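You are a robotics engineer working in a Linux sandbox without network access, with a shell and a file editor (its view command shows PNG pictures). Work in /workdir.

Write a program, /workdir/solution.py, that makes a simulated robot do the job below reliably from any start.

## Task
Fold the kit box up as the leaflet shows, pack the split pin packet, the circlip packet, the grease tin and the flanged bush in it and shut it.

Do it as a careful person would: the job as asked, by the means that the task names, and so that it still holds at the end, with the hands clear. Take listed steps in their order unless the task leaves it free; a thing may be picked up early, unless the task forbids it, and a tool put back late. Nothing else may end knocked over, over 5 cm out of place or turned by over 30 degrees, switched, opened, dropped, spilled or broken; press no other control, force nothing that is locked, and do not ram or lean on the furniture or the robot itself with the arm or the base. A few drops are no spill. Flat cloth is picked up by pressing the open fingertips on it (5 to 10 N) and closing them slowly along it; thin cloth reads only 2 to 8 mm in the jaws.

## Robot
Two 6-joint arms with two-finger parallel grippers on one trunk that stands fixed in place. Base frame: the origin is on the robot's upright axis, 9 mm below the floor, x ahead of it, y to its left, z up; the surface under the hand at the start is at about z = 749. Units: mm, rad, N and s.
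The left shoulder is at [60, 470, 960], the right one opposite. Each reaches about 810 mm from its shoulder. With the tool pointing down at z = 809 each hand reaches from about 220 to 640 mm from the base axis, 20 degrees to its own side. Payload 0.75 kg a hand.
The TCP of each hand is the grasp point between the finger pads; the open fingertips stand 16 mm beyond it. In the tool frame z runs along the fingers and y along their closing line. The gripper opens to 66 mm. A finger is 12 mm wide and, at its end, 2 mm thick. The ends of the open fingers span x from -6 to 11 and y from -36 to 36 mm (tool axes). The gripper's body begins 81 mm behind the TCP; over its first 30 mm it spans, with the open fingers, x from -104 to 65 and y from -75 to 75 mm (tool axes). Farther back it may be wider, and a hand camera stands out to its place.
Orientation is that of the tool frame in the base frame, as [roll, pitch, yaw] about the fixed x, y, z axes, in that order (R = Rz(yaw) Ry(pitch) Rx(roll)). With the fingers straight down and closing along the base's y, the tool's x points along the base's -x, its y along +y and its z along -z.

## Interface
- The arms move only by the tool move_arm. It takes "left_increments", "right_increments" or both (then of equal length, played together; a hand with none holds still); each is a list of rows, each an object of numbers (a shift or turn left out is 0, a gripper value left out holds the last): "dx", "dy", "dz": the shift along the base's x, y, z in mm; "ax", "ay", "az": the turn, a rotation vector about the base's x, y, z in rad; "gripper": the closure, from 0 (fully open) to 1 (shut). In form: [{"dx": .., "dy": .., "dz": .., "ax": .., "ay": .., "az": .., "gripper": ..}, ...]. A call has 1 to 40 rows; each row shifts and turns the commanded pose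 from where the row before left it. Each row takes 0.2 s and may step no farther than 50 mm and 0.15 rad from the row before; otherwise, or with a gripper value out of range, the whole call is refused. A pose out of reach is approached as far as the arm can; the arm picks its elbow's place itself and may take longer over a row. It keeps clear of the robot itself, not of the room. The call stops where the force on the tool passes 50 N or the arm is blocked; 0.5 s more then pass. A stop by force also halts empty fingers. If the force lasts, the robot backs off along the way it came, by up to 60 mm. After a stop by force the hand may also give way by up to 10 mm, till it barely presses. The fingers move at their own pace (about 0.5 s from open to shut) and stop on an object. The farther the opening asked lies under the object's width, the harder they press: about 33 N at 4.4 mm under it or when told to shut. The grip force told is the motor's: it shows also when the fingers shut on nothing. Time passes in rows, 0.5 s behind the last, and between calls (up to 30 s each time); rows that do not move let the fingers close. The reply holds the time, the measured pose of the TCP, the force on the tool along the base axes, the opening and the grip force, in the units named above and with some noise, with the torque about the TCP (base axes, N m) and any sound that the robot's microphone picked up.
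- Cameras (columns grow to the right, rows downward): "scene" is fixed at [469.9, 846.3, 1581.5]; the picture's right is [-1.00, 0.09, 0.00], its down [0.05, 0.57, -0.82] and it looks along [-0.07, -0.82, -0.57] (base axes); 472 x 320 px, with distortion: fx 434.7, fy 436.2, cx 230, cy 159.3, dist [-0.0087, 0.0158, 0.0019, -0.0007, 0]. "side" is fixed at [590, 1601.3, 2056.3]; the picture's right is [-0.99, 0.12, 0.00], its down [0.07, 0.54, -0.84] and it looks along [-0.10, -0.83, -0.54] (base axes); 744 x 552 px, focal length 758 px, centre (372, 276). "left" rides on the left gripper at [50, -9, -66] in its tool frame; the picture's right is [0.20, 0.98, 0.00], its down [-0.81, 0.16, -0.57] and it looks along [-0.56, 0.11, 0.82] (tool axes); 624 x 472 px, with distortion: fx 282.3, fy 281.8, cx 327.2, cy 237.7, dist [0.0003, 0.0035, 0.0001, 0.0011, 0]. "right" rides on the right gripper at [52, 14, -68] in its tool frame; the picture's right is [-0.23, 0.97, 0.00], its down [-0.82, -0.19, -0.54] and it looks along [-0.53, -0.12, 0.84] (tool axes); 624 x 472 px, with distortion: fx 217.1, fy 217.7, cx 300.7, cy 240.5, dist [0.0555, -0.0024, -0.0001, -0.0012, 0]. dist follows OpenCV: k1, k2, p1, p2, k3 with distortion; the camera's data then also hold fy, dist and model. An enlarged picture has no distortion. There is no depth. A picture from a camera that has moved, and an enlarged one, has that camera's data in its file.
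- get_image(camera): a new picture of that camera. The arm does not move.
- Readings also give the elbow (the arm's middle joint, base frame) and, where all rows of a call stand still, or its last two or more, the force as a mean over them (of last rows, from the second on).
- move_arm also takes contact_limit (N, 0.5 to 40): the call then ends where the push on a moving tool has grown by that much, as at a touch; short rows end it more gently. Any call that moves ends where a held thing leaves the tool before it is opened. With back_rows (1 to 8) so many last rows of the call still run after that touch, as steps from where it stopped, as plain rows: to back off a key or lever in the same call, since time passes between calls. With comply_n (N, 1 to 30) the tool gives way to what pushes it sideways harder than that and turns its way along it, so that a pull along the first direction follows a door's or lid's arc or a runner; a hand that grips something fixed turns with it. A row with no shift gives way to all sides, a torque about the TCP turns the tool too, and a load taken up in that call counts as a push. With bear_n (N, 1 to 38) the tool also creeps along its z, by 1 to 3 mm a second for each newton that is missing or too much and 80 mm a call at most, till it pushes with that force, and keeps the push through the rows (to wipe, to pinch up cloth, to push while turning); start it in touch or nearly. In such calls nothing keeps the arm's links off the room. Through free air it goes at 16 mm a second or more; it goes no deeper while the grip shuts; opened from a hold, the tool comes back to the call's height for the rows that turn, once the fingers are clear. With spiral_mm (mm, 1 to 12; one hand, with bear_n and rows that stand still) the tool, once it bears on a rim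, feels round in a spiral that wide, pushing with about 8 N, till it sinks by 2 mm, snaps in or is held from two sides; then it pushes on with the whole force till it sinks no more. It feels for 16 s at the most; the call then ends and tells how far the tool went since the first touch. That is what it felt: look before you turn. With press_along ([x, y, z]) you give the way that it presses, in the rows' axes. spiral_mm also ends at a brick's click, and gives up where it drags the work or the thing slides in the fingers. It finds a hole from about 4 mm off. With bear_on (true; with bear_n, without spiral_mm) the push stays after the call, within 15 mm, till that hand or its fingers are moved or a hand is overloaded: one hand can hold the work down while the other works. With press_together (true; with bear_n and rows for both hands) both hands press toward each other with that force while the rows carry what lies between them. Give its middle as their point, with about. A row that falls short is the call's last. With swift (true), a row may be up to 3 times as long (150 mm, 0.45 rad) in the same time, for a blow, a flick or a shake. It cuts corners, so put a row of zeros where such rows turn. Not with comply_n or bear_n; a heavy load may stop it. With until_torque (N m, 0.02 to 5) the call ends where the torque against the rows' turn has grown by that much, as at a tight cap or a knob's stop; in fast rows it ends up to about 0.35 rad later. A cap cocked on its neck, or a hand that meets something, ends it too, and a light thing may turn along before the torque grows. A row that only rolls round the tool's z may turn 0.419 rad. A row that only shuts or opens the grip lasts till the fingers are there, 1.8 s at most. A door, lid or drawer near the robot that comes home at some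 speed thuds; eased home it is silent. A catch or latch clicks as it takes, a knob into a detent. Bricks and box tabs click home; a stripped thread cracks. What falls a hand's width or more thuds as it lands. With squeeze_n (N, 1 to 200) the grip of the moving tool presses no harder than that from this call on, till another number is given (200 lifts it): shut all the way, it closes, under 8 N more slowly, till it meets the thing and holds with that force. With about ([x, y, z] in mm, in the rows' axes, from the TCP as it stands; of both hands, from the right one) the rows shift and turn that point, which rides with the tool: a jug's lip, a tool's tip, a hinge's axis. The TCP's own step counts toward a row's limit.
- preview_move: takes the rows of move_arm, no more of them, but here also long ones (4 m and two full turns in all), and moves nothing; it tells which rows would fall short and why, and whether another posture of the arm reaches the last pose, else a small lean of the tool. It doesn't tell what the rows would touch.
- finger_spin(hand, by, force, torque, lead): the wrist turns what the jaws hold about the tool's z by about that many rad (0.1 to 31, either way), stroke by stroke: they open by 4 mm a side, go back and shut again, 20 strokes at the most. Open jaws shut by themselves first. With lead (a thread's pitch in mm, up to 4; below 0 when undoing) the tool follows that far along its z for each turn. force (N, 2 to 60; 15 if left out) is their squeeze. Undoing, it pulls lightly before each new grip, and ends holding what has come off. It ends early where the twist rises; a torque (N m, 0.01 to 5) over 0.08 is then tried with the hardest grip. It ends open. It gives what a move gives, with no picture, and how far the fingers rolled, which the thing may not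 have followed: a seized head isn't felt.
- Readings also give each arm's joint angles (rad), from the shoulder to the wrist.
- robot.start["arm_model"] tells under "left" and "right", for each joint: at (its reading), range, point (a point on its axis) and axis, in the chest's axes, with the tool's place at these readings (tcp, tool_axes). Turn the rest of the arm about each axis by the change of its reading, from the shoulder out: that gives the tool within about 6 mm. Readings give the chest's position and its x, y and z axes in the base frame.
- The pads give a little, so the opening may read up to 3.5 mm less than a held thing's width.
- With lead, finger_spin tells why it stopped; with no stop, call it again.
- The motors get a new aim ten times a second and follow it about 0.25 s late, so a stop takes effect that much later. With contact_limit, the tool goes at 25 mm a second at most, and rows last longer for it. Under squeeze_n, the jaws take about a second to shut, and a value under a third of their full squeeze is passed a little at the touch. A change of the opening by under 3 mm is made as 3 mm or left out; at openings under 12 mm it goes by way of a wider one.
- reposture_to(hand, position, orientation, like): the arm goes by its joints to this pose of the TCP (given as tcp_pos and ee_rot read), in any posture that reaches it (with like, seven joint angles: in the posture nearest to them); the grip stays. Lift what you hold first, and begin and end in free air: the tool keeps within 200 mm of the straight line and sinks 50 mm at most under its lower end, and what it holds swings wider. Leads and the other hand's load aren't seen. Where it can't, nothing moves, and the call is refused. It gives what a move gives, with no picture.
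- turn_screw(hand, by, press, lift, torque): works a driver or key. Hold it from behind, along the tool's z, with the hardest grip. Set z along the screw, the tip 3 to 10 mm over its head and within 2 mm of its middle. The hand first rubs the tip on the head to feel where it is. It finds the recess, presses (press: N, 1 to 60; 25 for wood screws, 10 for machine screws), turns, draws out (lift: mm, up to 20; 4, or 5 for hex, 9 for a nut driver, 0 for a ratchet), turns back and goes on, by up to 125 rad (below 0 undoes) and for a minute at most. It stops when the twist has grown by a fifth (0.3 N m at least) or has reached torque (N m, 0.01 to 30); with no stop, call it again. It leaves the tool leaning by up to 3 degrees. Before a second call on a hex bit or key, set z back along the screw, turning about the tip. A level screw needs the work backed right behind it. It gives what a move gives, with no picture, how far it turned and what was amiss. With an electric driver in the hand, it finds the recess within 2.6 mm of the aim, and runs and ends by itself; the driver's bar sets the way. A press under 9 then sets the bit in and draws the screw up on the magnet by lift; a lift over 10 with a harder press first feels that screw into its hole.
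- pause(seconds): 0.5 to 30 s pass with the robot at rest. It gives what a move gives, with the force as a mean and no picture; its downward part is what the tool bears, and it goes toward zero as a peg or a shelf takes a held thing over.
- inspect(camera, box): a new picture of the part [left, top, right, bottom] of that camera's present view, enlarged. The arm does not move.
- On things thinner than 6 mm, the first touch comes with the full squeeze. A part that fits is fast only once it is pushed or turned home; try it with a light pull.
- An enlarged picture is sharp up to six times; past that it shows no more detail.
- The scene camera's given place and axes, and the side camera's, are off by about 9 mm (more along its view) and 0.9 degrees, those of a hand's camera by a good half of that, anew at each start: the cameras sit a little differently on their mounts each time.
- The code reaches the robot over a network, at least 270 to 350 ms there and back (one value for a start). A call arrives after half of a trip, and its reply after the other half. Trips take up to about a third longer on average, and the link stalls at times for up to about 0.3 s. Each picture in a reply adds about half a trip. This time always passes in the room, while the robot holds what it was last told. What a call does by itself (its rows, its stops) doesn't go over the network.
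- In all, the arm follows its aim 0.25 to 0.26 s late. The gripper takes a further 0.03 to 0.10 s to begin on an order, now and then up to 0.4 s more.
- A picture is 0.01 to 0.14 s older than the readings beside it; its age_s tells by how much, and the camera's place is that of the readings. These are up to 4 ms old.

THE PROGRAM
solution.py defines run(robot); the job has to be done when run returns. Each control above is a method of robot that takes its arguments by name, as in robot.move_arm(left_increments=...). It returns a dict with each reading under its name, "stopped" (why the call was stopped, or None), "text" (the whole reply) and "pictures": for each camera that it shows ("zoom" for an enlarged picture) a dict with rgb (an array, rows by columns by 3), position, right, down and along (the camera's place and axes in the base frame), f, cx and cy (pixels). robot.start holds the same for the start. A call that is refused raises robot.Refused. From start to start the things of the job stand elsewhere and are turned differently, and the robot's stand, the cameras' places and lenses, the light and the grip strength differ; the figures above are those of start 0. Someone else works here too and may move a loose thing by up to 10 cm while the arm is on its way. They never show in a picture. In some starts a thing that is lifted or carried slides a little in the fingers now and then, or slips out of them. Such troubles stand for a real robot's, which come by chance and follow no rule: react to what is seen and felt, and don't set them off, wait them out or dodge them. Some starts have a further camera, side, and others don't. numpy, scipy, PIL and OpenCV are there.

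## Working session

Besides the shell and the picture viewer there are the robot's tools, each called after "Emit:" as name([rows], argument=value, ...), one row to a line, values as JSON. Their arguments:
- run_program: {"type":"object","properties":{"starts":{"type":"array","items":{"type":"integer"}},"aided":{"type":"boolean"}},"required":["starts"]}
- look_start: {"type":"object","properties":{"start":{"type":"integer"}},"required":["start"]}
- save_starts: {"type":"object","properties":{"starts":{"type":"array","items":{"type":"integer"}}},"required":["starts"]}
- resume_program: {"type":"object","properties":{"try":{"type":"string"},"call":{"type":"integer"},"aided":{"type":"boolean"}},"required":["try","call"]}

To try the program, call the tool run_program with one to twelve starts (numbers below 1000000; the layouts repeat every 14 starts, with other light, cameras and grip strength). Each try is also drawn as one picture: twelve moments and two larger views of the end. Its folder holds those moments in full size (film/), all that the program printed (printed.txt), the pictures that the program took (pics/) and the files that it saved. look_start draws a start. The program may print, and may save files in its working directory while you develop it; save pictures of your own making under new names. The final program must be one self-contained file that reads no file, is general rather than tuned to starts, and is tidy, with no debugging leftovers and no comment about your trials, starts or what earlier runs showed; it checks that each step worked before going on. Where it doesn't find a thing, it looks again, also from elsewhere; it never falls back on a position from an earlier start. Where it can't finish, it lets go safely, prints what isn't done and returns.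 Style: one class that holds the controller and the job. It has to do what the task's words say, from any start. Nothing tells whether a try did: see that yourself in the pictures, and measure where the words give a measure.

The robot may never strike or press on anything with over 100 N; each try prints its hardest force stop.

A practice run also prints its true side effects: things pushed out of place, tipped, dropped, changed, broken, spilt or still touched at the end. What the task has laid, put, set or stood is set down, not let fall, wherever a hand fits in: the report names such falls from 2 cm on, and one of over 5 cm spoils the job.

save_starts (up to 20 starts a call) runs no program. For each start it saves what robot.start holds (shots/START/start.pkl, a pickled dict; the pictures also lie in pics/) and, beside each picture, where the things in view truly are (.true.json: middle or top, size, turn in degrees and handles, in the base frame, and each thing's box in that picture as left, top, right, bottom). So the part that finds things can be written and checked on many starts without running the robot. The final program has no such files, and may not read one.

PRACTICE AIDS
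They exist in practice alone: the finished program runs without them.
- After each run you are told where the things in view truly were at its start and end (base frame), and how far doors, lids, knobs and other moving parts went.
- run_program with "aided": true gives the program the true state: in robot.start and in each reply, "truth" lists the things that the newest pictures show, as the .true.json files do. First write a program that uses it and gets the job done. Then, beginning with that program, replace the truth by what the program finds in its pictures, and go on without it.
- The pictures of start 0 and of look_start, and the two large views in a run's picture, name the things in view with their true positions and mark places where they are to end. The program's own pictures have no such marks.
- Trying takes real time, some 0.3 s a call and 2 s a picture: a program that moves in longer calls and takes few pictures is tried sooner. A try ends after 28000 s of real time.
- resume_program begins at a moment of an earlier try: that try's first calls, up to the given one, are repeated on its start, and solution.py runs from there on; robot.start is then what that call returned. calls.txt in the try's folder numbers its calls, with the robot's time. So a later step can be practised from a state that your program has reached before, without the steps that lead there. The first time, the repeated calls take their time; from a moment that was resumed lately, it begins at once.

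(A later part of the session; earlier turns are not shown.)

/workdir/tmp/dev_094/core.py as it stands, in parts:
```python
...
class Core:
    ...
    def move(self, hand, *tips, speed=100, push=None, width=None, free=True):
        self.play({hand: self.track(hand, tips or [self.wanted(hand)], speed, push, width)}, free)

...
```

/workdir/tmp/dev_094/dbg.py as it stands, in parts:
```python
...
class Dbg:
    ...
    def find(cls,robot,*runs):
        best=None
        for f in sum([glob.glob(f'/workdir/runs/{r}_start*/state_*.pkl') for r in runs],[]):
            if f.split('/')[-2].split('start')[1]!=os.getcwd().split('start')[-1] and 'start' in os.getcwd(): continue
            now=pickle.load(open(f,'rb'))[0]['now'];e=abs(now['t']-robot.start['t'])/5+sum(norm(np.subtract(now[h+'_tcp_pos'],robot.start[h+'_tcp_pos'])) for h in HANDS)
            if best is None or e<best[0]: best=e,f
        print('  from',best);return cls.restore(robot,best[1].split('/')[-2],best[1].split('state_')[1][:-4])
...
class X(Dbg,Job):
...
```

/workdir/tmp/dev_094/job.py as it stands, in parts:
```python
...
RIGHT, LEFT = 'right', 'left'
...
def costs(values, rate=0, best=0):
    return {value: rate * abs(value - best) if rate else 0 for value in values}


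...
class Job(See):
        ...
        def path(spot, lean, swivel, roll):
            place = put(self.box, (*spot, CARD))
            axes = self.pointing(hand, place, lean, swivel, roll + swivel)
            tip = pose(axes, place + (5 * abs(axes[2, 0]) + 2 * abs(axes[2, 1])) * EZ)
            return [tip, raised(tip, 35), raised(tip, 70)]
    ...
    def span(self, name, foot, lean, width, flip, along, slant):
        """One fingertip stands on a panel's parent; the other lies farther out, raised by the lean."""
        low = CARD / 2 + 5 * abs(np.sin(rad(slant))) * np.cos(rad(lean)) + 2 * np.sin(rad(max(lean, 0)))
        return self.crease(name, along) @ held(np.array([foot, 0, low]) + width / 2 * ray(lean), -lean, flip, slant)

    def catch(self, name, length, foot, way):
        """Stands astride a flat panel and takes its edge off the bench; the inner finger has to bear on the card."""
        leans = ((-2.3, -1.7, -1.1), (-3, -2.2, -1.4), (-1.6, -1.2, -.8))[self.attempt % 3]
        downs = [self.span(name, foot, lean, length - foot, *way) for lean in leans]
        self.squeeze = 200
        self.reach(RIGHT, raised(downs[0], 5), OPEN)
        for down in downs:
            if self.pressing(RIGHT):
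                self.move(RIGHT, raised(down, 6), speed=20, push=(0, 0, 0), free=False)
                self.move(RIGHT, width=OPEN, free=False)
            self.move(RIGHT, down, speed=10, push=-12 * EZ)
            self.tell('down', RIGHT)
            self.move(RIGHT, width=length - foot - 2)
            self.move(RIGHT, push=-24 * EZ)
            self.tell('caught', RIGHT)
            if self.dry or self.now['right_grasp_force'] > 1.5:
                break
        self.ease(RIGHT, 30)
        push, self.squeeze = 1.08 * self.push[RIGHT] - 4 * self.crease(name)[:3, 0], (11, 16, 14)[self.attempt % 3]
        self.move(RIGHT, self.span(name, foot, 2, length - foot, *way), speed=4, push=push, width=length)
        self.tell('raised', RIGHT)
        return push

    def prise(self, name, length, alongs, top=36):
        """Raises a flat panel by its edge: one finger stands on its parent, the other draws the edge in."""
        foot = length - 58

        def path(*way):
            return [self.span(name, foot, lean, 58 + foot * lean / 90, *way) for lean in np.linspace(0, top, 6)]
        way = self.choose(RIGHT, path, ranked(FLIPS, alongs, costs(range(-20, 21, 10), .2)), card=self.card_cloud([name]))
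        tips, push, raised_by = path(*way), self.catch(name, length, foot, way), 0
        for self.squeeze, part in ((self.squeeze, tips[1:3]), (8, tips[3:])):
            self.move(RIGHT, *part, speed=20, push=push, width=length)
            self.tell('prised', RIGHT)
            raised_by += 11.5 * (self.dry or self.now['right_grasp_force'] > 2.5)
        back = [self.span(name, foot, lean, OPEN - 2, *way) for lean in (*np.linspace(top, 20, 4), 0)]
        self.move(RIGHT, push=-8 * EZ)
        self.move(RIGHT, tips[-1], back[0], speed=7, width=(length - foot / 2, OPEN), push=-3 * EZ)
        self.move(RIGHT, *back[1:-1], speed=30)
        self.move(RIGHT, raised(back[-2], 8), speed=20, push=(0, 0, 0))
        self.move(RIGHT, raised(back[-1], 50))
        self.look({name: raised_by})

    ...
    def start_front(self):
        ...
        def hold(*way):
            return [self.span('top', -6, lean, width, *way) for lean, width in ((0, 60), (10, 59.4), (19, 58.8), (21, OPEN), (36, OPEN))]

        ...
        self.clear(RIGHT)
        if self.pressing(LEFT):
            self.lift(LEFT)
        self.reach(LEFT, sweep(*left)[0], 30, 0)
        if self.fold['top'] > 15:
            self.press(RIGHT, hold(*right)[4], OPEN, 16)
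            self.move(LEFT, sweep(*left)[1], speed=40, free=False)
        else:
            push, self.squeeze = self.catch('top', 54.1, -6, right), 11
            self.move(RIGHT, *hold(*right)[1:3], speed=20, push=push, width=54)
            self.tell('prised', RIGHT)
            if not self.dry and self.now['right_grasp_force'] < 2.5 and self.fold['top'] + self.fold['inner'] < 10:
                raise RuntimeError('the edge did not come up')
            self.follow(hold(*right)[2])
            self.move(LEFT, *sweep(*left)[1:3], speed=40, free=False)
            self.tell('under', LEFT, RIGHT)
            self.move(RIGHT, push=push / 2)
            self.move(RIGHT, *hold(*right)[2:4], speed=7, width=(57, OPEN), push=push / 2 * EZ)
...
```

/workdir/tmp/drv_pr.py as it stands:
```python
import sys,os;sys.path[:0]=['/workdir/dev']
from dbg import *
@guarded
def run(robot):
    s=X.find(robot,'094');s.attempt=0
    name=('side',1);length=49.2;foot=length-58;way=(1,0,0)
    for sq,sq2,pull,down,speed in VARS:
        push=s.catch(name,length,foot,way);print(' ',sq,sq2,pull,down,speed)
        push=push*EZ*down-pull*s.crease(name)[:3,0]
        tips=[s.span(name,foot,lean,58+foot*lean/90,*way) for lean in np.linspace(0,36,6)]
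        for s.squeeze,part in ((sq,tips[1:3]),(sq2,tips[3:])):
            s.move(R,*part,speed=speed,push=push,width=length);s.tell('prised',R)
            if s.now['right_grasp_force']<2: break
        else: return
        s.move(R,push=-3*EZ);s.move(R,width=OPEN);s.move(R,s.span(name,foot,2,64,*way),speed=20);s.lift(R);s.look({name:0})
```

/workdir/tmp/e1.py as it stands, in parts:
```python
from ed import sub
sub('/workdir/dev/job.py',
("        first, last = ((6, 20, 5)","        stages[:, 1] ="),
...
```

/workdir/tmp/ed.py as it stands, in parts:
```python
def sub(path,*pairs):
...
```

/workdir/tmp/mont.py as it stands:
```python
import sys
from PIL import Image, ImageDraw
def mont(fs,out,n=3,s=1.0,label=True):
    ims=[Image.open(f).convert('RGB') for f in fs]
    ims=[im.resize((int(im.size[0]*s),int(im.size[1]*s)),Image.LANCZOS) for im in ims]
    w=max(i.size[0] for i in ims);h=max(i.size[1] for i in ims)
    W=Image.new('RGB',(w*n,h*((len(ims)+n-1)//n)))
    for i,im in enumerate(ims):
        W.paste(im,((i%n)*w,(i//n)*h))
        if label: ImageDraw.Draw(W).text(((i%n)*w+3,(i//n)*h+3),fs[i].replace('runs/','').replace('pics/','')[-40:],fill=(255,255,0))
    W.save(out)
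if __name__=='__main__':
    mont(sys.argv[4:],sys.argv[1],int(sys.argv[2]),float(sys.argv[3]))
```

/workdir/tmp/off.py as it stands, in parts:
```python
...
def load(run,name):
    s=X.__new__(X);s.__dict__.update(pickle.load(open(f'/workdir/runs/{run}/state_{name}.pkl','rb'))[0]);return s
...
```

Emit:
resume_program(try="094_start216", call=161, aided=true)

```text
start 216: the program ran to its end; ended at 340 s after 8 calls; force stops 0; side effects: kit box is still touched; kit box right side is still touched; picture: runs/096_start216/film.png
truly, at the start (base frame, mm): kit box middle [302.0, -199.0, 747.0], turned -142.0 degrees; split pin packet middle [549.0, 12.0, 758.0], turned 42.0 degrees; kit box inside top [303.0, -200.0, 748.0], turned -142.0 degrees; circlip packet middle [476.0, -65.0, 758.0], turned 83.0 degrees; grease tin middle [420.0, 16.0, 758.0], turned 122.0 degrees; flanged bush middle [469.0, 54.0, 758.0], turned 75.0 degrees; kit box left front ear middle [342.0, -44.0, 747.0], turned to -0.0 degrees (shut 90.0, open 0.0); service kit tray middle [469.0, 11.0, 752.0], turned -135.0 degrees; kit box back wall middle [361.0, -275.0, 747.0], turned to -0.0 degrees (shut 90.0, open 0.0); kit box left back ear middle [461.0, -197.0, 747.0], turned to 0.0 degrees (shut 90.0, open 0.0); kit box left side middle [402.0, -121.0, 747.0], turned to 0.0 degrees (shut 90.0, open 0.0); kit box inner wall middle [210.0, -79.0, 747.0], turned to -0.0 degrees (shut 90.0, open 0.0); kit box lid middle [417.0, -347.0, 747.0], turned to 0.0 degrees (shut 90.0, open 0.0); kit box wall top middle [226.0, -100.0, 747.0], turned to -0.0 degrees (shut 90.0, open 0.0); kit box front wall middle [243.0, -122.0, 747.0], turned to -0.0 degrees (shut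 90.0, open 0.0); kit box right back ear middle [261.0, -351.0, 747.0], turned to 0.0 degrees (shut 90.0, open 0.0)
truly, at the end (base frame, mm): kit box middle [368.0, -270.0, 747.0], turned -110.0 degrees; split pin packet middle [549.0, 12.0, 758.0], turned 42.0 degrees; kit box inside top [369.0, -271.0, 748.0], turned -110.0 degrees; circlip packet middle [476.0, -65.0, 758.0], turned 83.0 degrees; grease tin middle [420.0, 16.0, 758.0], turned 122.0 degrees; flanged bush middle [469.0, 54.0, 758.0], turned 75.0 degrees; kit box right side middle [327.0, -383.0, 764.0], turned to 42.4 degrees (shut 90.0, open 0.0); kit box right front ear middle [235.0, -349.0, 764.0], turned to 0.1 degrees (shut 90.0, open 0.0); kit box right back ear middle [417.0, -415.0, 764.0], turned to 0.1 degrees (shut 90.0, open 0.0); kit box front wall middle [277.0, -237.0, 747.0], turned to 0.0 degrees (shut 90.0, open 0.0); kit box back wall middle [458.0, -303.0, 747.0], turned to 0.0 degrees (shut 90.0, open 0.0); kit box wall top middle [251.0, -228.0, 747.0], turned to -0.0 degrees (shut 90.0, open 0.0); kit box inner wall middle [225.0, -218.0, 747.0], turned to -0.0 degrees (shut 90.0, open 0.0); kit box right lid wing middle [514.0, -424.0, 765.0], turned to 99.4 degrees (shut 90.0, open 0.0); kit box lid middle [544.0, -334.0, 747.0], turned to -0.0 degrees (shut 90.0, open 0.0); kit box left side middle [411.0, -152.0, 747.0], turned to 0.0 degrees (shut 90.0, open 0.0)
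truly, parts that move: kit box left front ear turns from 90 (shut) to 0 (open) degrees: -0 at the start, -0 to -0 on the way, -0 at the end; kit box back wall turns from 90 (shut) to 0 (open) degrees: -0 at the start, -0 to -0 on the way, 0 at the end; kit box left back ear turns from 90 (shut) to 0 (open) degrees: 0 at the start, 0 to 0 on the way, 0 at the end; kit box left side turns from 90 (shut) to 0 (open) degrees: 0 at the start, 0 to 0 on the way, 0 at the end; kit box inner wall turns from 90 (shut) to 0 (open) degrees: -0 at the start, -0 to -0 on the way, -0 at the end; kit box lid turns from 90 (shut) to 0 (open) degrees: 0 at the start, -0.1 to 0 on the way, -0 at the end; kit box wall top turns from 90 (shut) to 0 (open) degrees: -0 at the start, -0 to -0 on the way, -0 at the end; kit box front wall turns from 90 (shut) to 0 (open) degrees: -0 at the start, -0 to -0 on the way, 0 at the end
```

```bash
cd /workdir; cat runs/096*/full.txt
```

```text
  from (np.float64(0.897311250591303), '/workdir/runs/094_start216/state_161.pkl')
[164] down: box[0 0 0] y0 t0 | r [123.2 -3.2 0.9] e[ 1.6 -3.2 -0.9] F[ 1 -1 11] w66 g0
[166] caught: box[3 0 0] y0 t0 | r [122.7 -2.8 1. ] e[ 1. -2.8 -0.9] F[ 1 -2 29] w58 g7
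[167] raised: box[0 1 0] y0 t0 Rs=5 | r [121.2 -2.1 3.1] e[-0.5 -2.1 -1. ] F[ 7 -3 22] w58 g10
  11 8 4 1 20
[168] prised: box[-2 4 0] y-1 t0 Rs=18 | r [117.3 -1.7 8.9] e[-2.8 -1.7 -1.6] F[ 8 -2 25] w57 g10
[169] prised: box[-5 5 0] y-2 t0 Rs=42 | r [109.2 -1.7 18. ] e[-5.6 -1.7 -2.2] F[ 9 -1 30] w55 g7
```

```bash
cd /workdir; sed 's/VARS/((3,3,4,1,20),(5,5,4,1,20),(7,7,4,1,20),(9,8,4,1,20))/' tmp/drv_pr.py | sed 's/push=s.catch(name,length,foot,way)/s.first=sq;push=s.catch(name,length,foot,way)/' > solution.py; python - <<'E'
import sys;sys.path.insert(0,'tmp')
from ed import sub
sub('dev/job.py',"(11, 16, 14)[self.attempt % 3]\n","self.__dict__.get('first') or (11, 16, 14)[self.attempt % 3]\n")
E
sed -n 146,156p runs/094_start216/calls.txt | cut -c1-300; grep -i -E "slip|slid" runs/094_start216/printed.txt | head
```

```text
146 297.0 s move_arm
147 298.1 s move_arm
148 300.0 s move_arm
149 301.7 s move_arm
150 303.1 s move_arm
151 306.7 s move_arm
152 309.3 s move_arm
153 311.8 s move_arm
154 313.3 s move_arm
155 315.4 s move_arm
156 317.3 s move_arm
```

Emit:
resume_program(try="094_start216", call=161, aided=true)

```text
start 216: the program ran to its end; ended at 368 s after 24 calls; force stops 0; side effects: kit box is still touched; kit box right side is still touched; picture: runs/097_start216/film.png
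truly, at the start (base frame, mm): kit box middle [302.0, -199.0, 747.0], turned -142.0 degrees; split pin packet middle [549.0, 12.0, 758.0], turned 42.0 degrees; kit box inside top [303.0, -200.0, 748.0], turned -142.0 degrees; circlip packet middle [476.0, -65.0, 758.0], turned 83.0 degrees; grease tin middle [420.0, 16.0, 758.0], turned 122.0 degrees; flanged bush middle [469.0, 54.0, 758.0], turned 75.0 degrees; kit box left front ear middle [342.0, -44.0, 747.0], turned to -0.0 degrees (shut 90.0, open 0.0); service kit tray middle [469.0, 11.0, 752.0], turned -135.0 degrees; kit box back wall middle [361.0, -275.0, 747.0], turned to -0.0 degrees (shut 90.0, open 0.0); kit box left back ear middle [461.0, -197.0, 747.0], turned to 0.0 degrees (shut 90.0, open 0.0); kit box left side middle [402.0, -121.0, 747.0], turned to 0.0 degrees (shut 90.0, open 0.0); kit box inner wall middle [210.0, -79.0, 747.0], turned to -0.0 degrees (shut 90.0, open 0.0); kit box lid middle [417.0, -347.0, 747.0], turned to 0.0 degrees (shut 90.0, open 0.0); kit box wall top middle [226.0, -100.0, 747.0], turned to -0.0 degrees (shut 90.0, open 0.0); kit box front wall middle [243.0, -122.0, 747.0], turned to -0.0 degrees (shut 90.0, open 0.0); kit box right back ear middle [261.0, -351.0, 747.0], turned to 0.0 degrees (shut 90.0, open 0.0)
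truly, at the end (base frame, mm): kit box middle [373.0, -267.0, 747.0], turned -111.0 degrees; split pin packet middle [549.0, 12.0, 758.0], turned 42.0 degrees; kit box inside top [375.0, -268.0, 748.0], turned -111.0 degrees; circlip packet middle [476.0, -65.0, 758.0], turned 83.0 degrees; grease tin middle [420.0, 16.0, 758.0], turned 122.0 degrees; flanged bush middle [469.0, 54.0, 758.0], turned 75.0 degrees; kit box right side middle [331.0, -379.0, 764.0], turned to 43.3 degrees (shut 90.0, open 0.0); kit box right front ear middle [240.0, -344.0, 764.0], turned to 0.1 degrees (shut 90.0, open 0.0); kit box right back ear middle [421.0, -412.0, 764.0], turned to 0.1 degrees (shut 90.0, open 0.0); kit box front wall middle [283.0, -233.0, 747.0], turned to 0.0 degrees (shut 90.0, open 0.0); kit box back wall middle [463.0, -301.0, 747.0], turned to 0.0 degrees (shut 90.0, open 0.0); kit box wall top middle [257.0, -223.0, 747.0], turned to -0.0 degrees (shut 90.0, open 0.0); kit box inner wall middle [231.0, -214.0, 747.0], turned to -0.0 degrees (shut 90.0, open 0.0); kit box right lid wing middle [518.0, -422.0, 765.0], turned to 99.4 degrees (shut 90.0, open 0.0); kit box lid middle [548.0, -333.0, 747.0], turned to -0.0 degrees (shut 90.0, open 0.0); kit box left side middle [417.0, -149.0, 747.0], turned to 0.0 degrees (shut 90.0, open 0.0)
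truly, parts that move: kit box left front ear turns from 90 (shut) to 0 (open) degrees: -0 at the start, -0 to -0 on the way, -0 at the end; kit box back wall turns from 90 (shut) to 0 (open) degrees: -0 at the start, -0 to -0 on the way, 0 at the end; kit box left back ear turns from 90 (shut) to 0 (open) degrees: 0 at the start, 0 to 0 on the way, 0 at the end; kit box left side turns from 90 (shut) to 0 (open) degrees: 0 at the start, 0 to 0 on the way, 0 at the end; kit box inner wall turns from 90 (shut) to 0 (open) degrees: -0 at the start, -0 to -0 on the way, -0 at the end; kit box lid turns from 90 (shut) to 0 (open) degrees: 0 at the start, -0.1 to 0 on the way, -0 at the end; kit box wall top turns from 90 (shut) to 0 (open) degrees: -0 at the start, -0 to -0 on the way, -0 at the end; kit box front wall turns from 90 (shut) to 0 (open) degrees: -0 at the start, -0 to -0 on the way, 0 at the end
```

```bash
cd /workdir; cat runs/097*/full.txt
```

```text
  from (np.float64(0.897311250591303), '/workdir/runs/094_start216/state_161.pkl')
[164] down: box[0 0 0] y0 t0 | r [123.8 -3.6 0.9] e[ 2.1 -3.6 -0.9] F[ 2 -1 11] w66 g0
[166] caught: box[3 0 0] y0 t0 | r [123.6 -3.3 0.8] e[ 1.9 -3.3 -1.1] F[ 0 -1 27] w58 g6
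[167] raised: box[0 1 0] y0 t0 Rs=5 | r [121.2 -2.4 3. ] e[-0.4 -2.4 -1.1] F[ 8 -3 22] w58 g2
  3 3 4 1 20
[168] prised: box[-2 3 0] y-1 t0 Rs=0 | r [113.3 -2.1 7.8] e[-6.8 -2.1 -2.8] F[ 4 -2 20] w48 g0
[176] look 0.83: box[0 0 0] y0 t0
[180] down: box[0 0 0] y0 t0 | r [123.2 -2.7 0.7] e[ 1.6 -2.7 -1.1] F[ 3 -4 20] w65 g0
[182] caught: box[1 0 0] y0 t0 | r [122.2 -2.5 0.9] e[ 0.5 -2.5 -1. ] F[ 3 -4 29] w59 g7
[183] raised: box[1 0 0] y0 t0 Rs=5 | r [121.7 -2. 3.1] e[ 0. -2. -1.] F[ 9 -5 26] w59 g5
  5 5 4 1 20
[184] prised: box[-3 3 0] y-1 t0 Rs=19 | r [116. -1.3 9. ] e[-4.1 -1.3 -1.5] F[ 8 -3 26] w58 g5
[185] prised: box[-5 5 0] y-2 t0 Rs=43 | r [108.9 -1. 18.2] e[-5.9 -1. -2. ] F[10 -3 31] w55 g4
```

```bash
cd /workdir; cp tmp/dev_094/job.py dev/job.py; cat > solution.py <<'E'
import sys,os;sys.path[:0]=['/workdir/dev']
from dbg import *
@guarded
def run(robot):
    s=X.find(robot,'094');s.attempt=1
    s.prise(('side',1), 49.2, costs((-45, -20, 0, 20, 45), .05))
E
python - <<'E'
import pickle
f=open('/workdir/runs/094_start216/lag.pkl','rb')
import numpy as np
np.set_printoptions(precision=2,suppress=True)
while 1:
    try: d=pickle.load(f)
    except EOFError: break
    if 146<=d['n']<=153 or 169<=d['n']<=174: print(d['n'],d['q'],d['e']*1e3,d['p'])
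E
```

```text
146 [ 0.25  0.26  2.39  0.13  0.51 -2.67] [-2.43 -8.83 -6.13  5.82  3.35 -9.74] [0. 0. 0.]
147 [ 0.25  0.26  2.4   0.12  0.51 -2.66] [-0.08 10.19 -5.45  6.99  2.05 -5.08] [0. 0. 0.]
148 [ 0.25  0.28  2.4   0.11  0.49 -2.64] [  2.47 -19.59  -2.91  -6.97   3.27  13.87] [ -0.  -0. -12.]
149 [ 0.25  0.28  2.4   0.12  0.49 -2.66] [ -0.74 -19.68  -3.38   1.74   4.65  -0.07] [ -0.  -0. -12.]
150 [ 0.25  0.28  2.41  0.12  0.49 -2.66] [ -0.86 -33.27  -8.08   2.36   0.78  -1.78] [ -0.  -0. -24.]
151 [ 0.29  0.29  2.37  0.    0.55 -2.5 ] [-21.96 -32.95   5.91   5.47   2.67 -15.73] [  1.12   3.84 -25.92]
152 [ 0.43  0.35  2.25 -0.21  0.76 -2.17] [-11.88 -29.22   3.49  -7.19   1.62  11.94] [  1.12   3.84 -25.92]
153 [ 0.57  0.52  2.02 -0.34  1.16 -1.96] [-26.91 -31.06   5.74 -13.56  20.77   7.55] [  1.12   3.84 -25.92]
169 [ 0.26  0.29  2.39  0.12  0.5  -2.64] [  0.88 -15.16  -3.31   8.75   5.56  -8.23] [ -0.  -0. -12.]
170 [ 0.26  0.29  2.39  0.12  0.49 -2.63] [  2.05 -15.38  -3.18   3.5    0.63  -1.69] [ -0.  -0. -12.]
171 [ 0.26  0.29  2.39  0.12  0.49 -2.63] [  2.35 -29.32  -8.75   2.2   -0.9    2.62] [ -0.  -0. -24.]
172 [ 0.3   0.3   2.36 -0.01  0.55 -2.46] [-15.56 -29.25  -1.28  -3.48   0.27  -0.43] [  1.18   3.82 -25.92]
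173 [ 0.42  0.35  2.24 -0.2   0.76 -2.18] [-22.09 -29.21   4.7   -1.36  -0.23  -3.96] [  1.18   3.82 -25.92]
174 [ 0.56  0.53  2.01 -0.33  1.17 -1.97] [-32.22 -34.6    9.06 -13.28  18.2    1.72] [  1.18   3.82 -25.92]
```

Emit:
resume_program(try="094_start216", call=161, aided=true)

```text
start 216: the program ran to its end; ended at 352 s after 16 calls; force stops 0; side effects: none; picture: runs/098_start216/film.png
truly, at the start (base frame, mm): kit box middle [302.0, -199.0, 747.0], turned -142.0 degrees; split pin packet middle [549.0, 12.0, 758.0], turned 42.0 degrees; kit box inside top [303.0, -200.0, 748.0], turned -142.0 degrees; circlip packet middle [476.0, -65.0, 758.0], turned 83.0 degrees; grease tin middle [420.0, 16.0, 758.0], turned 122.0 degrees; flanged bush middle [469.0, 54.0, 758.0], turned 75.0 degrees; kit box left front ear middle [342.0, -44.0, 747.0], turned to -0.0 degrees (shut 90.0, open 0.0); service kit tray middle [469.0, 11.0, 752.0], turned -135.0 degrees; kit box back wall middle [361.0, -275.0, 747.0], turned to -0.0 degrees (shut 90.0, open 0.0); kit box left back ear middle [461.0, -197.0, 747.0], turned to 0.0 degrees (shut 90.0, open 0.0); kit box left side middle [402.0, -121.0, 747.0], turned to 0.0 degrees (shut 90.0, open 0.0); kit box inner wall middle [210.0, -79.0, 747.0], turned to -0.0 degrees (shut 90.0, open 0.0); kit box lid middle [417.0, -347.0, 747.0], turned to 0.0 degrees (shut 90.0, open 0.0); kit box wall top middle [226.0, -100.0, 747.0], turned to -0.0 degrees (shut 90.0, open 0.0); kit box front wall middle [243.0, -122.0, 747.0], turned to -0.0 degrees (shut 90.0, open 0.0); kit box right back ear middle [261.0, -351.0, 747.0], turned to 0.0 degrees (shut 90.0, open 0.0)
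truly, at the end (base frame, mm): kit box middle [368.0, -269.0, 747.0], turned -110.0 degrees; split pin packet middle [549.0, 12.0, 758.0], turned 42.0 degrees; kit box inside top [369.0, -269.0, 749.0], turned -110.0 degrees; circlip packet middle [476.0, -65.0, 758.0], turned 83.0 degrees; grease tin middle [420.0, 16.0, 758.0], turned 122.0 degrees; flanged bush middle [469.0, 54.0, 758.0], turned 75.0 degrees; kit box right side middle [325.0, -387.0, 748.0], turned to 3.3 degrees (shut 90.0, open 0.0); kit box right front ear middle [233.0, -354.0, 748.0], turned to 0.0 degrees (shut 90.0, open 0.0); kit box right back ear middle [415.0, -420.0, 748.0], turned to 0.0 degrees (shut 90.0, open 0.0); kit box front wall middle [277.0, -236.0, 747.0], turned to 0.0 degrees (shut 90.0, open 0.0); kit box back wall middle [458.0, -301.0, 747.0], turned to 0.0 degrees (shut 90.0, open 0.0); kit box wall top middle [251.0, -226.0, 747.0], turned to -0.0 degrees (shut 90.0, open 0.0); kit box right lid wing middle [515.0, -422.0, 765.0], turned to 99.4 degrees (shut 90.0, open 0.0); kit box inner wall middle [225.0, -217.0, 747.0], turned to -0.0 degrees (shut 90.0, open 0.0); kit box lid middle [544.0, -332.0, 747.0], turned to -0.0 degrees (shut 90.0, open 0.0); kit box left side middle [411.0, -150.0, 747.0], turned to 0.0 degrees (shut 90.0, open 0.0)
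truly, parts that move: kit box left front ear turns from 90 (shut) to 0 (open) degrees: -0 at the start, -0 to -0 on the way, -0 at the end; kit box back wall turns from 90 (shut) to 0 (open) degrees: -0 at the start, -0 to -0 on the way, 0 at the end; kit box left back ear turns from 90 (shut) to 0 (open) degrees: 0 at the start, 0 to 0 on the way, 0 at the end; kit box left side turns from 90 (shut) to 0 (open) degrees: 0 at the start, 0 to 0 on the way, 0 at the end; kit box inner wall turns from 90 (shut) to 0 (open) degrees: -0 at the start, -0 to -0 on the way, -0 at the end; kit box lid turns from 90 (shut) to 0 (open) degrees: 0 at the start, 0 to 0 on the way, -0 at the end; kit box wall top turns from 90 (shut) to 0 (open) degrees: -0 at the start, -0 to -0 on the way, -0 at the end; kit box front wall turns from 90 (shut) to 0 (open) degrees: -0 at the start, -0 to 0.1 on the way, 0 at the end
```

```bash
cd /workdir; cat runs/098*/full.txt
```

```text
  from (np.float64(0.897311250591303), '/workdir/runs/094_start216/state_161.pkl')
   choose r (1, 0, 0)  18
[164] down: box[0 0 0] y0 t0 | r [123.6 -2.6 0.7] e[ 2. -2.6 -0.8] F[ 1 1 16] w66 g0
[166] caught: box[3 0 0] y0 t0 | r [125.2 -1.9 0.5] e[ 3.6 -1.9 -0.9] F[ 2 -1 25] w57 g2
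[167] raised: box[1 2 0] y-1 t0 Rs=5 | r [122.5 -1.2 2.9] e[ 0.9 -1.2 -1.2] F[ 8 -3 26] w55 g15
[168] prised: box[-4 4 0] y-2 t0 Rs=16 | r [117.8 -1.4 8.4] e[-2.3 -1.4 -2.1] F[ 8 -3 24] w52 g8
[169] prised: box[-6 4 0] y-2 t0 Rs=3 | r [109.2 -1.7 15.6] e[-5.6 -1.7 -4.5] F[ 8 -1 24] w46 g0
[177] look 0.83: box[0 0 0] y-0 t0
```

```bash
cd /workdir; python - <<'E'
import sys;sys.path.insert(0,'tmp')
from ed import sub
sub('dev/job.py',"        leans = ((-2.3, -1.7, -1.1), (-3, -2.2, -1.4), (-1.6, -1.2, -.8))[self.attempt % 3]\n        downs = [self.span(name, foot, lean, length - foot, *way) for lean in leans]\n",
"        lean, squeeze = ((-2.3, 10), (-2.1, 6), (-2.8, 8), (-1.7, 13))[self.attempt % 4]\n        downs = [self.span(name, foot, share * lean, length - foot, *way) for share in (1, .74, .48)]\n",
"(11, 16, 14)[self.attempt % 3]\n","squeeze\n",
"((self.squeeze, tips[1:3]), (8, tips[3:])):\n            self.move(RIGHT, *part, speed=20,","((self.squeeze, tips[1:3]), (min(self.squeeze, 8), tips[3:])):\n            self.move(RIGHT, *part, speed=12,",
"            push, self.squeeze = self.catch('top', 54.1, -6, right), 11\n            self.move(RIGHT, *hold(*right)[1:3], speed=20,","            push = self.catch('top', 54.1, -6, right)\n            self.squeeze = min(self.squeeze, 11)\n            self.move(RIGHT, *hold(*right)[1:3], speed=15,")
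E
python tmp/st.py 094 4,5 . 214 | cut -c1-230 | tail -50
```

```text
== 214
choose r (-1, 32, 0) 18
[209] ear:  y1 t0 Rfe=138 | r [82 -46 31] e[0 -1 0] F[-3 1 -1] w2 g23
[217] look 0.62:  Rfe=80
move to [362 -212] -150 [-99, (5, 8)]
choose r (('side', 1), 40, -1, 0) 18
fold the left front ear: the right hand has no hold
[238] look 0.07 BADPOSE [436 331] -27 BAD Ls 72/86 BAD Lbe -0/80 BAD Rs 104/70 BAD back 24/-0: box[-243 -501 244] y15 t65 Rs=70 inner=-3 top=-2
choose r (0, 0) 18
fold the left front ear: the box is not to be made out
FAILED fold the left side
```

```bash
cd /workdir; grep -A30 "STEP 4" runs/094_start214/full.txt | cut -c1-200; sed -n 215,240p runs/094_start214/calls.txt; ls runs/094_start214 runs/094_start214/film; ls runs/094_start214/pics | tail -20; python - <<'E'
import pickle
f=open('/workdir/runs/094_start214/lag.pkl','rb')
import numpy as np
np.set_printoptions(precision=2,suppress=True,linewidth=200)
while 1:
    try: d=pickle.load(f)
    except EOFError: break
    if 212<=d['n']<=238: print(d['n'],d['h'],d['q'],(d['e']*1e3).round(),d['p'])
E
```

```text
STEP 4 fold the right front ear t=440 call 204
   choose r (-1, 32, 0)  18
[209] ear: box[0 0 0] y1 t0 Rfe=138 | r [ 81.7 -45.7 31.4] e[ 0.1 -1.3 -0.4] F[-3 1 -1] w2 g23
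[217] look 0.62: box[0 0 0] y0 t0 Rfe=80
STEP 5 fold the left front ear t=472 call 217
   move to [ 362. -212.] -150 [-99, (5, 8)]
   choose r (('side', 1), 40, -1, 0)  18
fold the left front ear: the right hand has no hold
[238] look 0.07 BADPOSE [435.6 330.9] -27.3 BAD Ls 72/86 BAD Lbe -0/80 BAD Rs 104/70 BAD back 24/-0: box[-243 -501 244] y15 t65 Rs=70 inner=-3 top=-2
   choose r (0, 0)  18
fold the left front ear: the box is not to be made out
FAILED fold the left side
215 473.1 s inspect
216 473.7 s get_image
217 474.3 s get_image
218 488.7 s move_arm
219 490.6 s move_arm
220 494.7 s move_arm
221 496.2 s move_arm
222 497.3 s move_arm
223 498.4 s move_arm
224 499.5 s move_arm
225 504.0 s move_arm
226 505.9 s move_arm
227 507.0 s move_arm
228 508.1 s move_arm
229 509.6 s move_arm
230 511.1 s move_arm
231 512.6 s move_arm
232 515.3 s move_arm
233 516.8 s move_arm
234 518.4 s move_arm
235 521.0 s move_arm
236 521.4 s inspect
237 522.0 s inspect
238 522.6 s get_image
239 534.0 s move_arm
240 535.6 s move_arm
runs/094_start214:
calls.txt
film
film.png
full.txt
lag.pkl
log_0078_look.pkl
log_0089_look.pkl
log_0105_look.pkl
log_0120_look.pkl
log_0131_look.pkl
log_0147_look.pkl
log_0161_look.pkl
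log_0172_look.pkl
log_0191_look.pkl
log_0204_look.pkl
log_0217_look.pkl
log_0238_look.pkl
log_0253_review.pkl
pics
printed.txt
solution.py
state_131.pkl
state_172.pkl
state_191.pkl
state_204.pkl
state_217.pkl
state_66.pkl

runs/094_start214/film:
00_0s.png
01_24s.png
02_51s.png
03_76s.png
04_98s.png
05_133s.png
06_181s.png
07_228s.png
08_284s.png
09_359s.png
10_450s.png
11_551s.png
255_zoom.json
255_zoom.png
256_left.json
256_left.png
258_right.json
258_right.png
278_zoom.json
278_zoom.png
279_zoom.json
279_zoom.png
280_right.json
280_right.png
289_zoom.json
289_zoom.png
290_zoom.json
290_zoom.png
291_right.json
291_right.png
296_right.json
296_right.png
212 right [ 0.75  0.25  2.31  0.    0.52 -0.61] [ 0.  7.  1. -2. -8.  4.] [0. 0. 0.]
213 right [ 0.75  0.11  2.27 -0.01  0.7  -0.59] [ 1. 10.  9. -4. -7.  6.] [0. 0. 0.]
218 left [-1.07  0.84  1.54 -1.35  0.46  0.31] [ 1. 18. -6. -3. -3. -1.] [0. 0. 0.]
219 left [-1.07  0.71  1.56 -1.15  0.5   0.08] [ 2. 16. -7. -5. -5.  3.] [0. 0. 0.]
220 left [-0.55 -0.2   1.86  0.    1.45 -0.  ] [-5.  7. -3. -0. -7.  1.] [0. 0. 0.]
221 left [-0.55 -0.2   1.86  0.    1.45 -0.  ] [-1.  7. -2. -2. -4.  2.] [0. 0. 0.]
222 left [-0.55 -0.2   1.85 -0.    1.45 -0.  ] [ 4. -7.  3.  1.  5. -1.] [0. 0. 0.]
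223 left [-0.55 -0.2   1.85 -0.    1.45 -0.  ] [ 4.  7. -7. -4.  4. -4.] [0. 0. 0.]
224 left [-0.55 -0.2   1.85 -0.    1.45  0.  ] [ 4. -5. -6. -4. -1.  0.] [0. 0. 0.]
225 right [0.39 0.24 2.12 0.02 0.73 0.68] [  6. -10.   6.  -5.  -3.   5.] [0. 0. 0.]
226 right [0.38 0.35 2.15 0.03 0.59 0.66] [  1. -13.  -1.  -4.  -5.   2.] [0. 0. 0.]
227 right [0.38 0.35 2.14 0.03 0.6  0.66] [ -4. -10.   5.  -4.  -2.   2.] [0. 0. 0.]
228 right [0.38 0.35 2.14 0.04 0.6  0.65] [-4.  4. -9.  0.  4. -4.] [0. 0. 0.]
229 right [0.38 0.35 2.15 0.04 0.59 0.65] [-4.  4. -4. -1. -3. -0.] [0. 0. 0.]
230 left [-0.55 -0.19  1.85 -0.    1.45  0.  ] [-2. -6. -1.  3.  2. -5.] [0. 0. 0.]
231 left [-0.55 -0.19  1.83 -0.01  1.47  0.01] [ 0.  7.  2. -1. -0.  2.] [0. 0. 0.]
232 left [-0.54 -0.19  1.65 -0.    1.65  0.  ] [-1. -7.  4.  1. -4.  3.] [0. 0. 0.]
233 right [0.39 0.35 2.15 0.04 0.59 0.66] [  3. -11.  -3.  -2.  -5.   4.] [0. 0. 0.]
234 right [0.39 0.33 2.15 0.03 0.61 0.66] [ 3.  9.  9. -0. -6. -1.] [0. 0. 0.]
235 right [0.38 0.19 2.12 0.02 0.78 0.67] [ 2. 11.  8.  4. -7. -6.] [0. 0. 0.]
```

View /workdir/runs/094_start214/film.png

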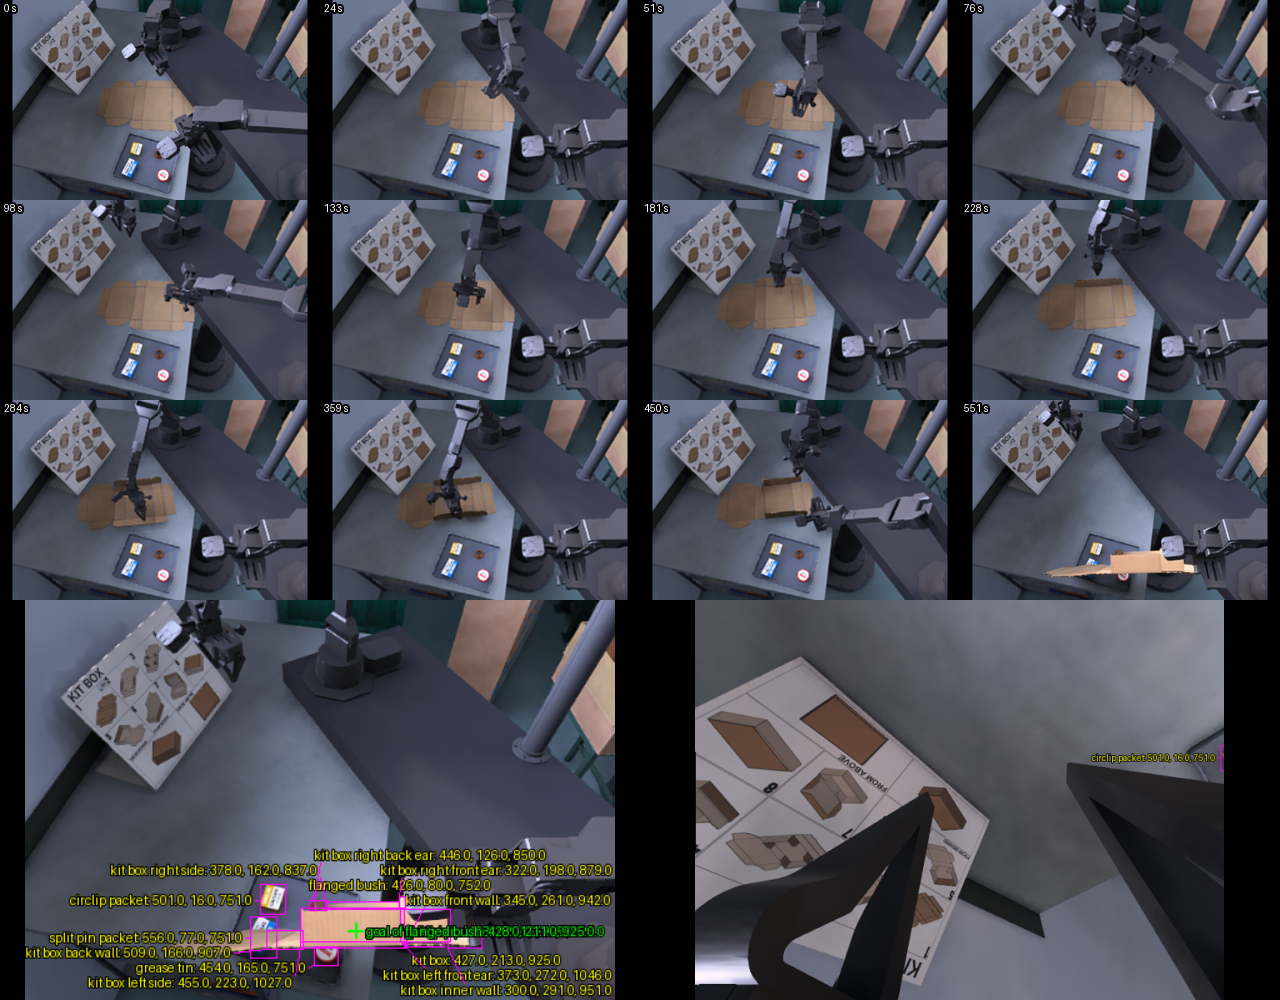

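```bash
cd /workdir; grep -E "choose l|STEP|ear:" runs/094_start214/full.txt | cut -c1-200; ls runs/094_start214/pics/*left.png | tail -5; python tmp/mont.py tmp/m.png 2 1.3 $(ls runs/094_start214/pics/*left.png | tail -2) runs/094_start214/film/11_551s.png runs/094_start214/pics/254_zoom.png; grep -h -B1 -A0 "choose l ((" runs/0{85,87,94}_*/full.txt | grep "choose l ((" | grep -v "\.[57]\|, 5[34])" | sed 's/^ *choose l //; s/ [a-z]* *[-0-9]*$//' | sort | uniq -c | sort -rn | head -50
```

```text
STEP 0 fold the right side t=120 call 66
STEP 1 fold the left side t=255 call 131
STEP 2 fold the right back ear t=363 call 172
   choose l ((-80, -160), 45, -30, 90) platform 14
[183] ear: box[0 1 0] y-0 t0 Rbe=137 | r [76.6 38.2 31.8] e[ 0.3 -0.3 -0.3] F[-3 3 -2] w2 g23
STEP 3 fold the left back ear t=408 call 191
[196] ear: box[-1 0 0] y1 t0 Lbe=138 Ls=88 | r [-76.9 38.3 31.7] e[-0.6 -0.1 -0.3] F[-6 3 1] w2 g23
STEP 4 fold the right front ear t=440 call 204
[209] ear: box[0 0 0] y1 t0 Rfe=138 | r [ 81.7 -45.7 31.4] e[ 0.1 -1.3 -0.4] F[-3 1 -1] w2 g23
STEP 5 fold the left front ear t=472 call 217
fold the left front ear: the right hand has no hold
fold the left front ear: the box is not to be made out
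runs/094_start214/pics/074_left.png
runs/094_start214/pics/077_left.png
runs/094_start214/pics/228_left.png
runs/094_start214/pics/242_left.png
runs/094_start214/pics/256_left.png
     51 ((-40, -100), 35, 0, 45)
     32 ((1, 0), 180.0, 0, 20)
     25 ((80, -160), 25, -60, -45)
     21 ((-80, -160), 45, 30, 45)
     18 ((-80, -160), 15, -90, 0)
     13 ((-80, -160), 35, -60, -45)
     10 ((80, -160), 15, -60, -45)
     10 ((0, 0), 15.0, -10, -20)
     10 ((-40, -160), 35, 30, 45)
      9 ((-40, -100), 35, 0, 90)
      7 ((-80, -160), 25, -60, -45)
      7 ((-40, -100), 35, 0, 135)
      6 ((80, -160), 35, -60, -45)
      5 ((2, 0), 6.0, 0, -15)
      5 ((-80, -100), 15, 30, 0)
      4 ((2, 0), 186.0, 0, 20)
      4 ((-80, 30), 35, -30, 90)
      4 ((-80, -160), 45, 30, -45)
      4 ((-80, -160), 25, 0, 45)
      4 ((-80, -160), 15, -60, -45)
      4 ((-40, -40), 35, 30, 45)
      4 ((-40, -160), 45, 30, 45)
      3 ((1, 0), 0.0, 0, -15)
      3 ((0, 0), 0.0, 0, -35)
      3 ((0, 0), -15.0, 0, -20)
      3 ((-80, -160), 35, -30, 90)
      3 ((-80, -160), 25, -60, 45)
      3 ((-80, -160), 25, -30, 0)
      3 ((-80, -160), 15, -30, 90)
      2 ((80, -160), 15, -90, -45)
      2 ((3, 9), 6.0, -10, -25)
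      2 ((3, 9), 0.0, -10, -25)
      2 ((3, 9), 0.0, -10, -20)
      2 ((3, 18), -6.0, -5, -35)
      2 ((3, 0), 174.0, 5, 20)
      2 ((3, 0), 0.0, 0, -20)
      2 ((3, 0), -6.0, -10, -15)
      2 ((3, -9), 6.0, 0, -15)
      2 ((3, -9), 6.0, -10, -15)
      2 ((3, -9), 180.0, 10, 10)
      2 ((3, -9), 180.0, 0, 20)
      2 ((2, 9), 6.0, 0, -30)
      2 ((2, 18), 6.0, 0, -30)
      2 ((2, 0), 6.0, 5, -20)
      2 ((2, 0), 6.0, 0, -20)
      2 ((2, 0), 186.0, 0, 15)
      2 ((2, 0), 0.0, 0, -20)
      2 ((2, 0), -6.0, 5, -20)
      2 ((2, 0), -6.0, 0, -20)
      2 ((1, 0), 180.0, 0, 15)
```

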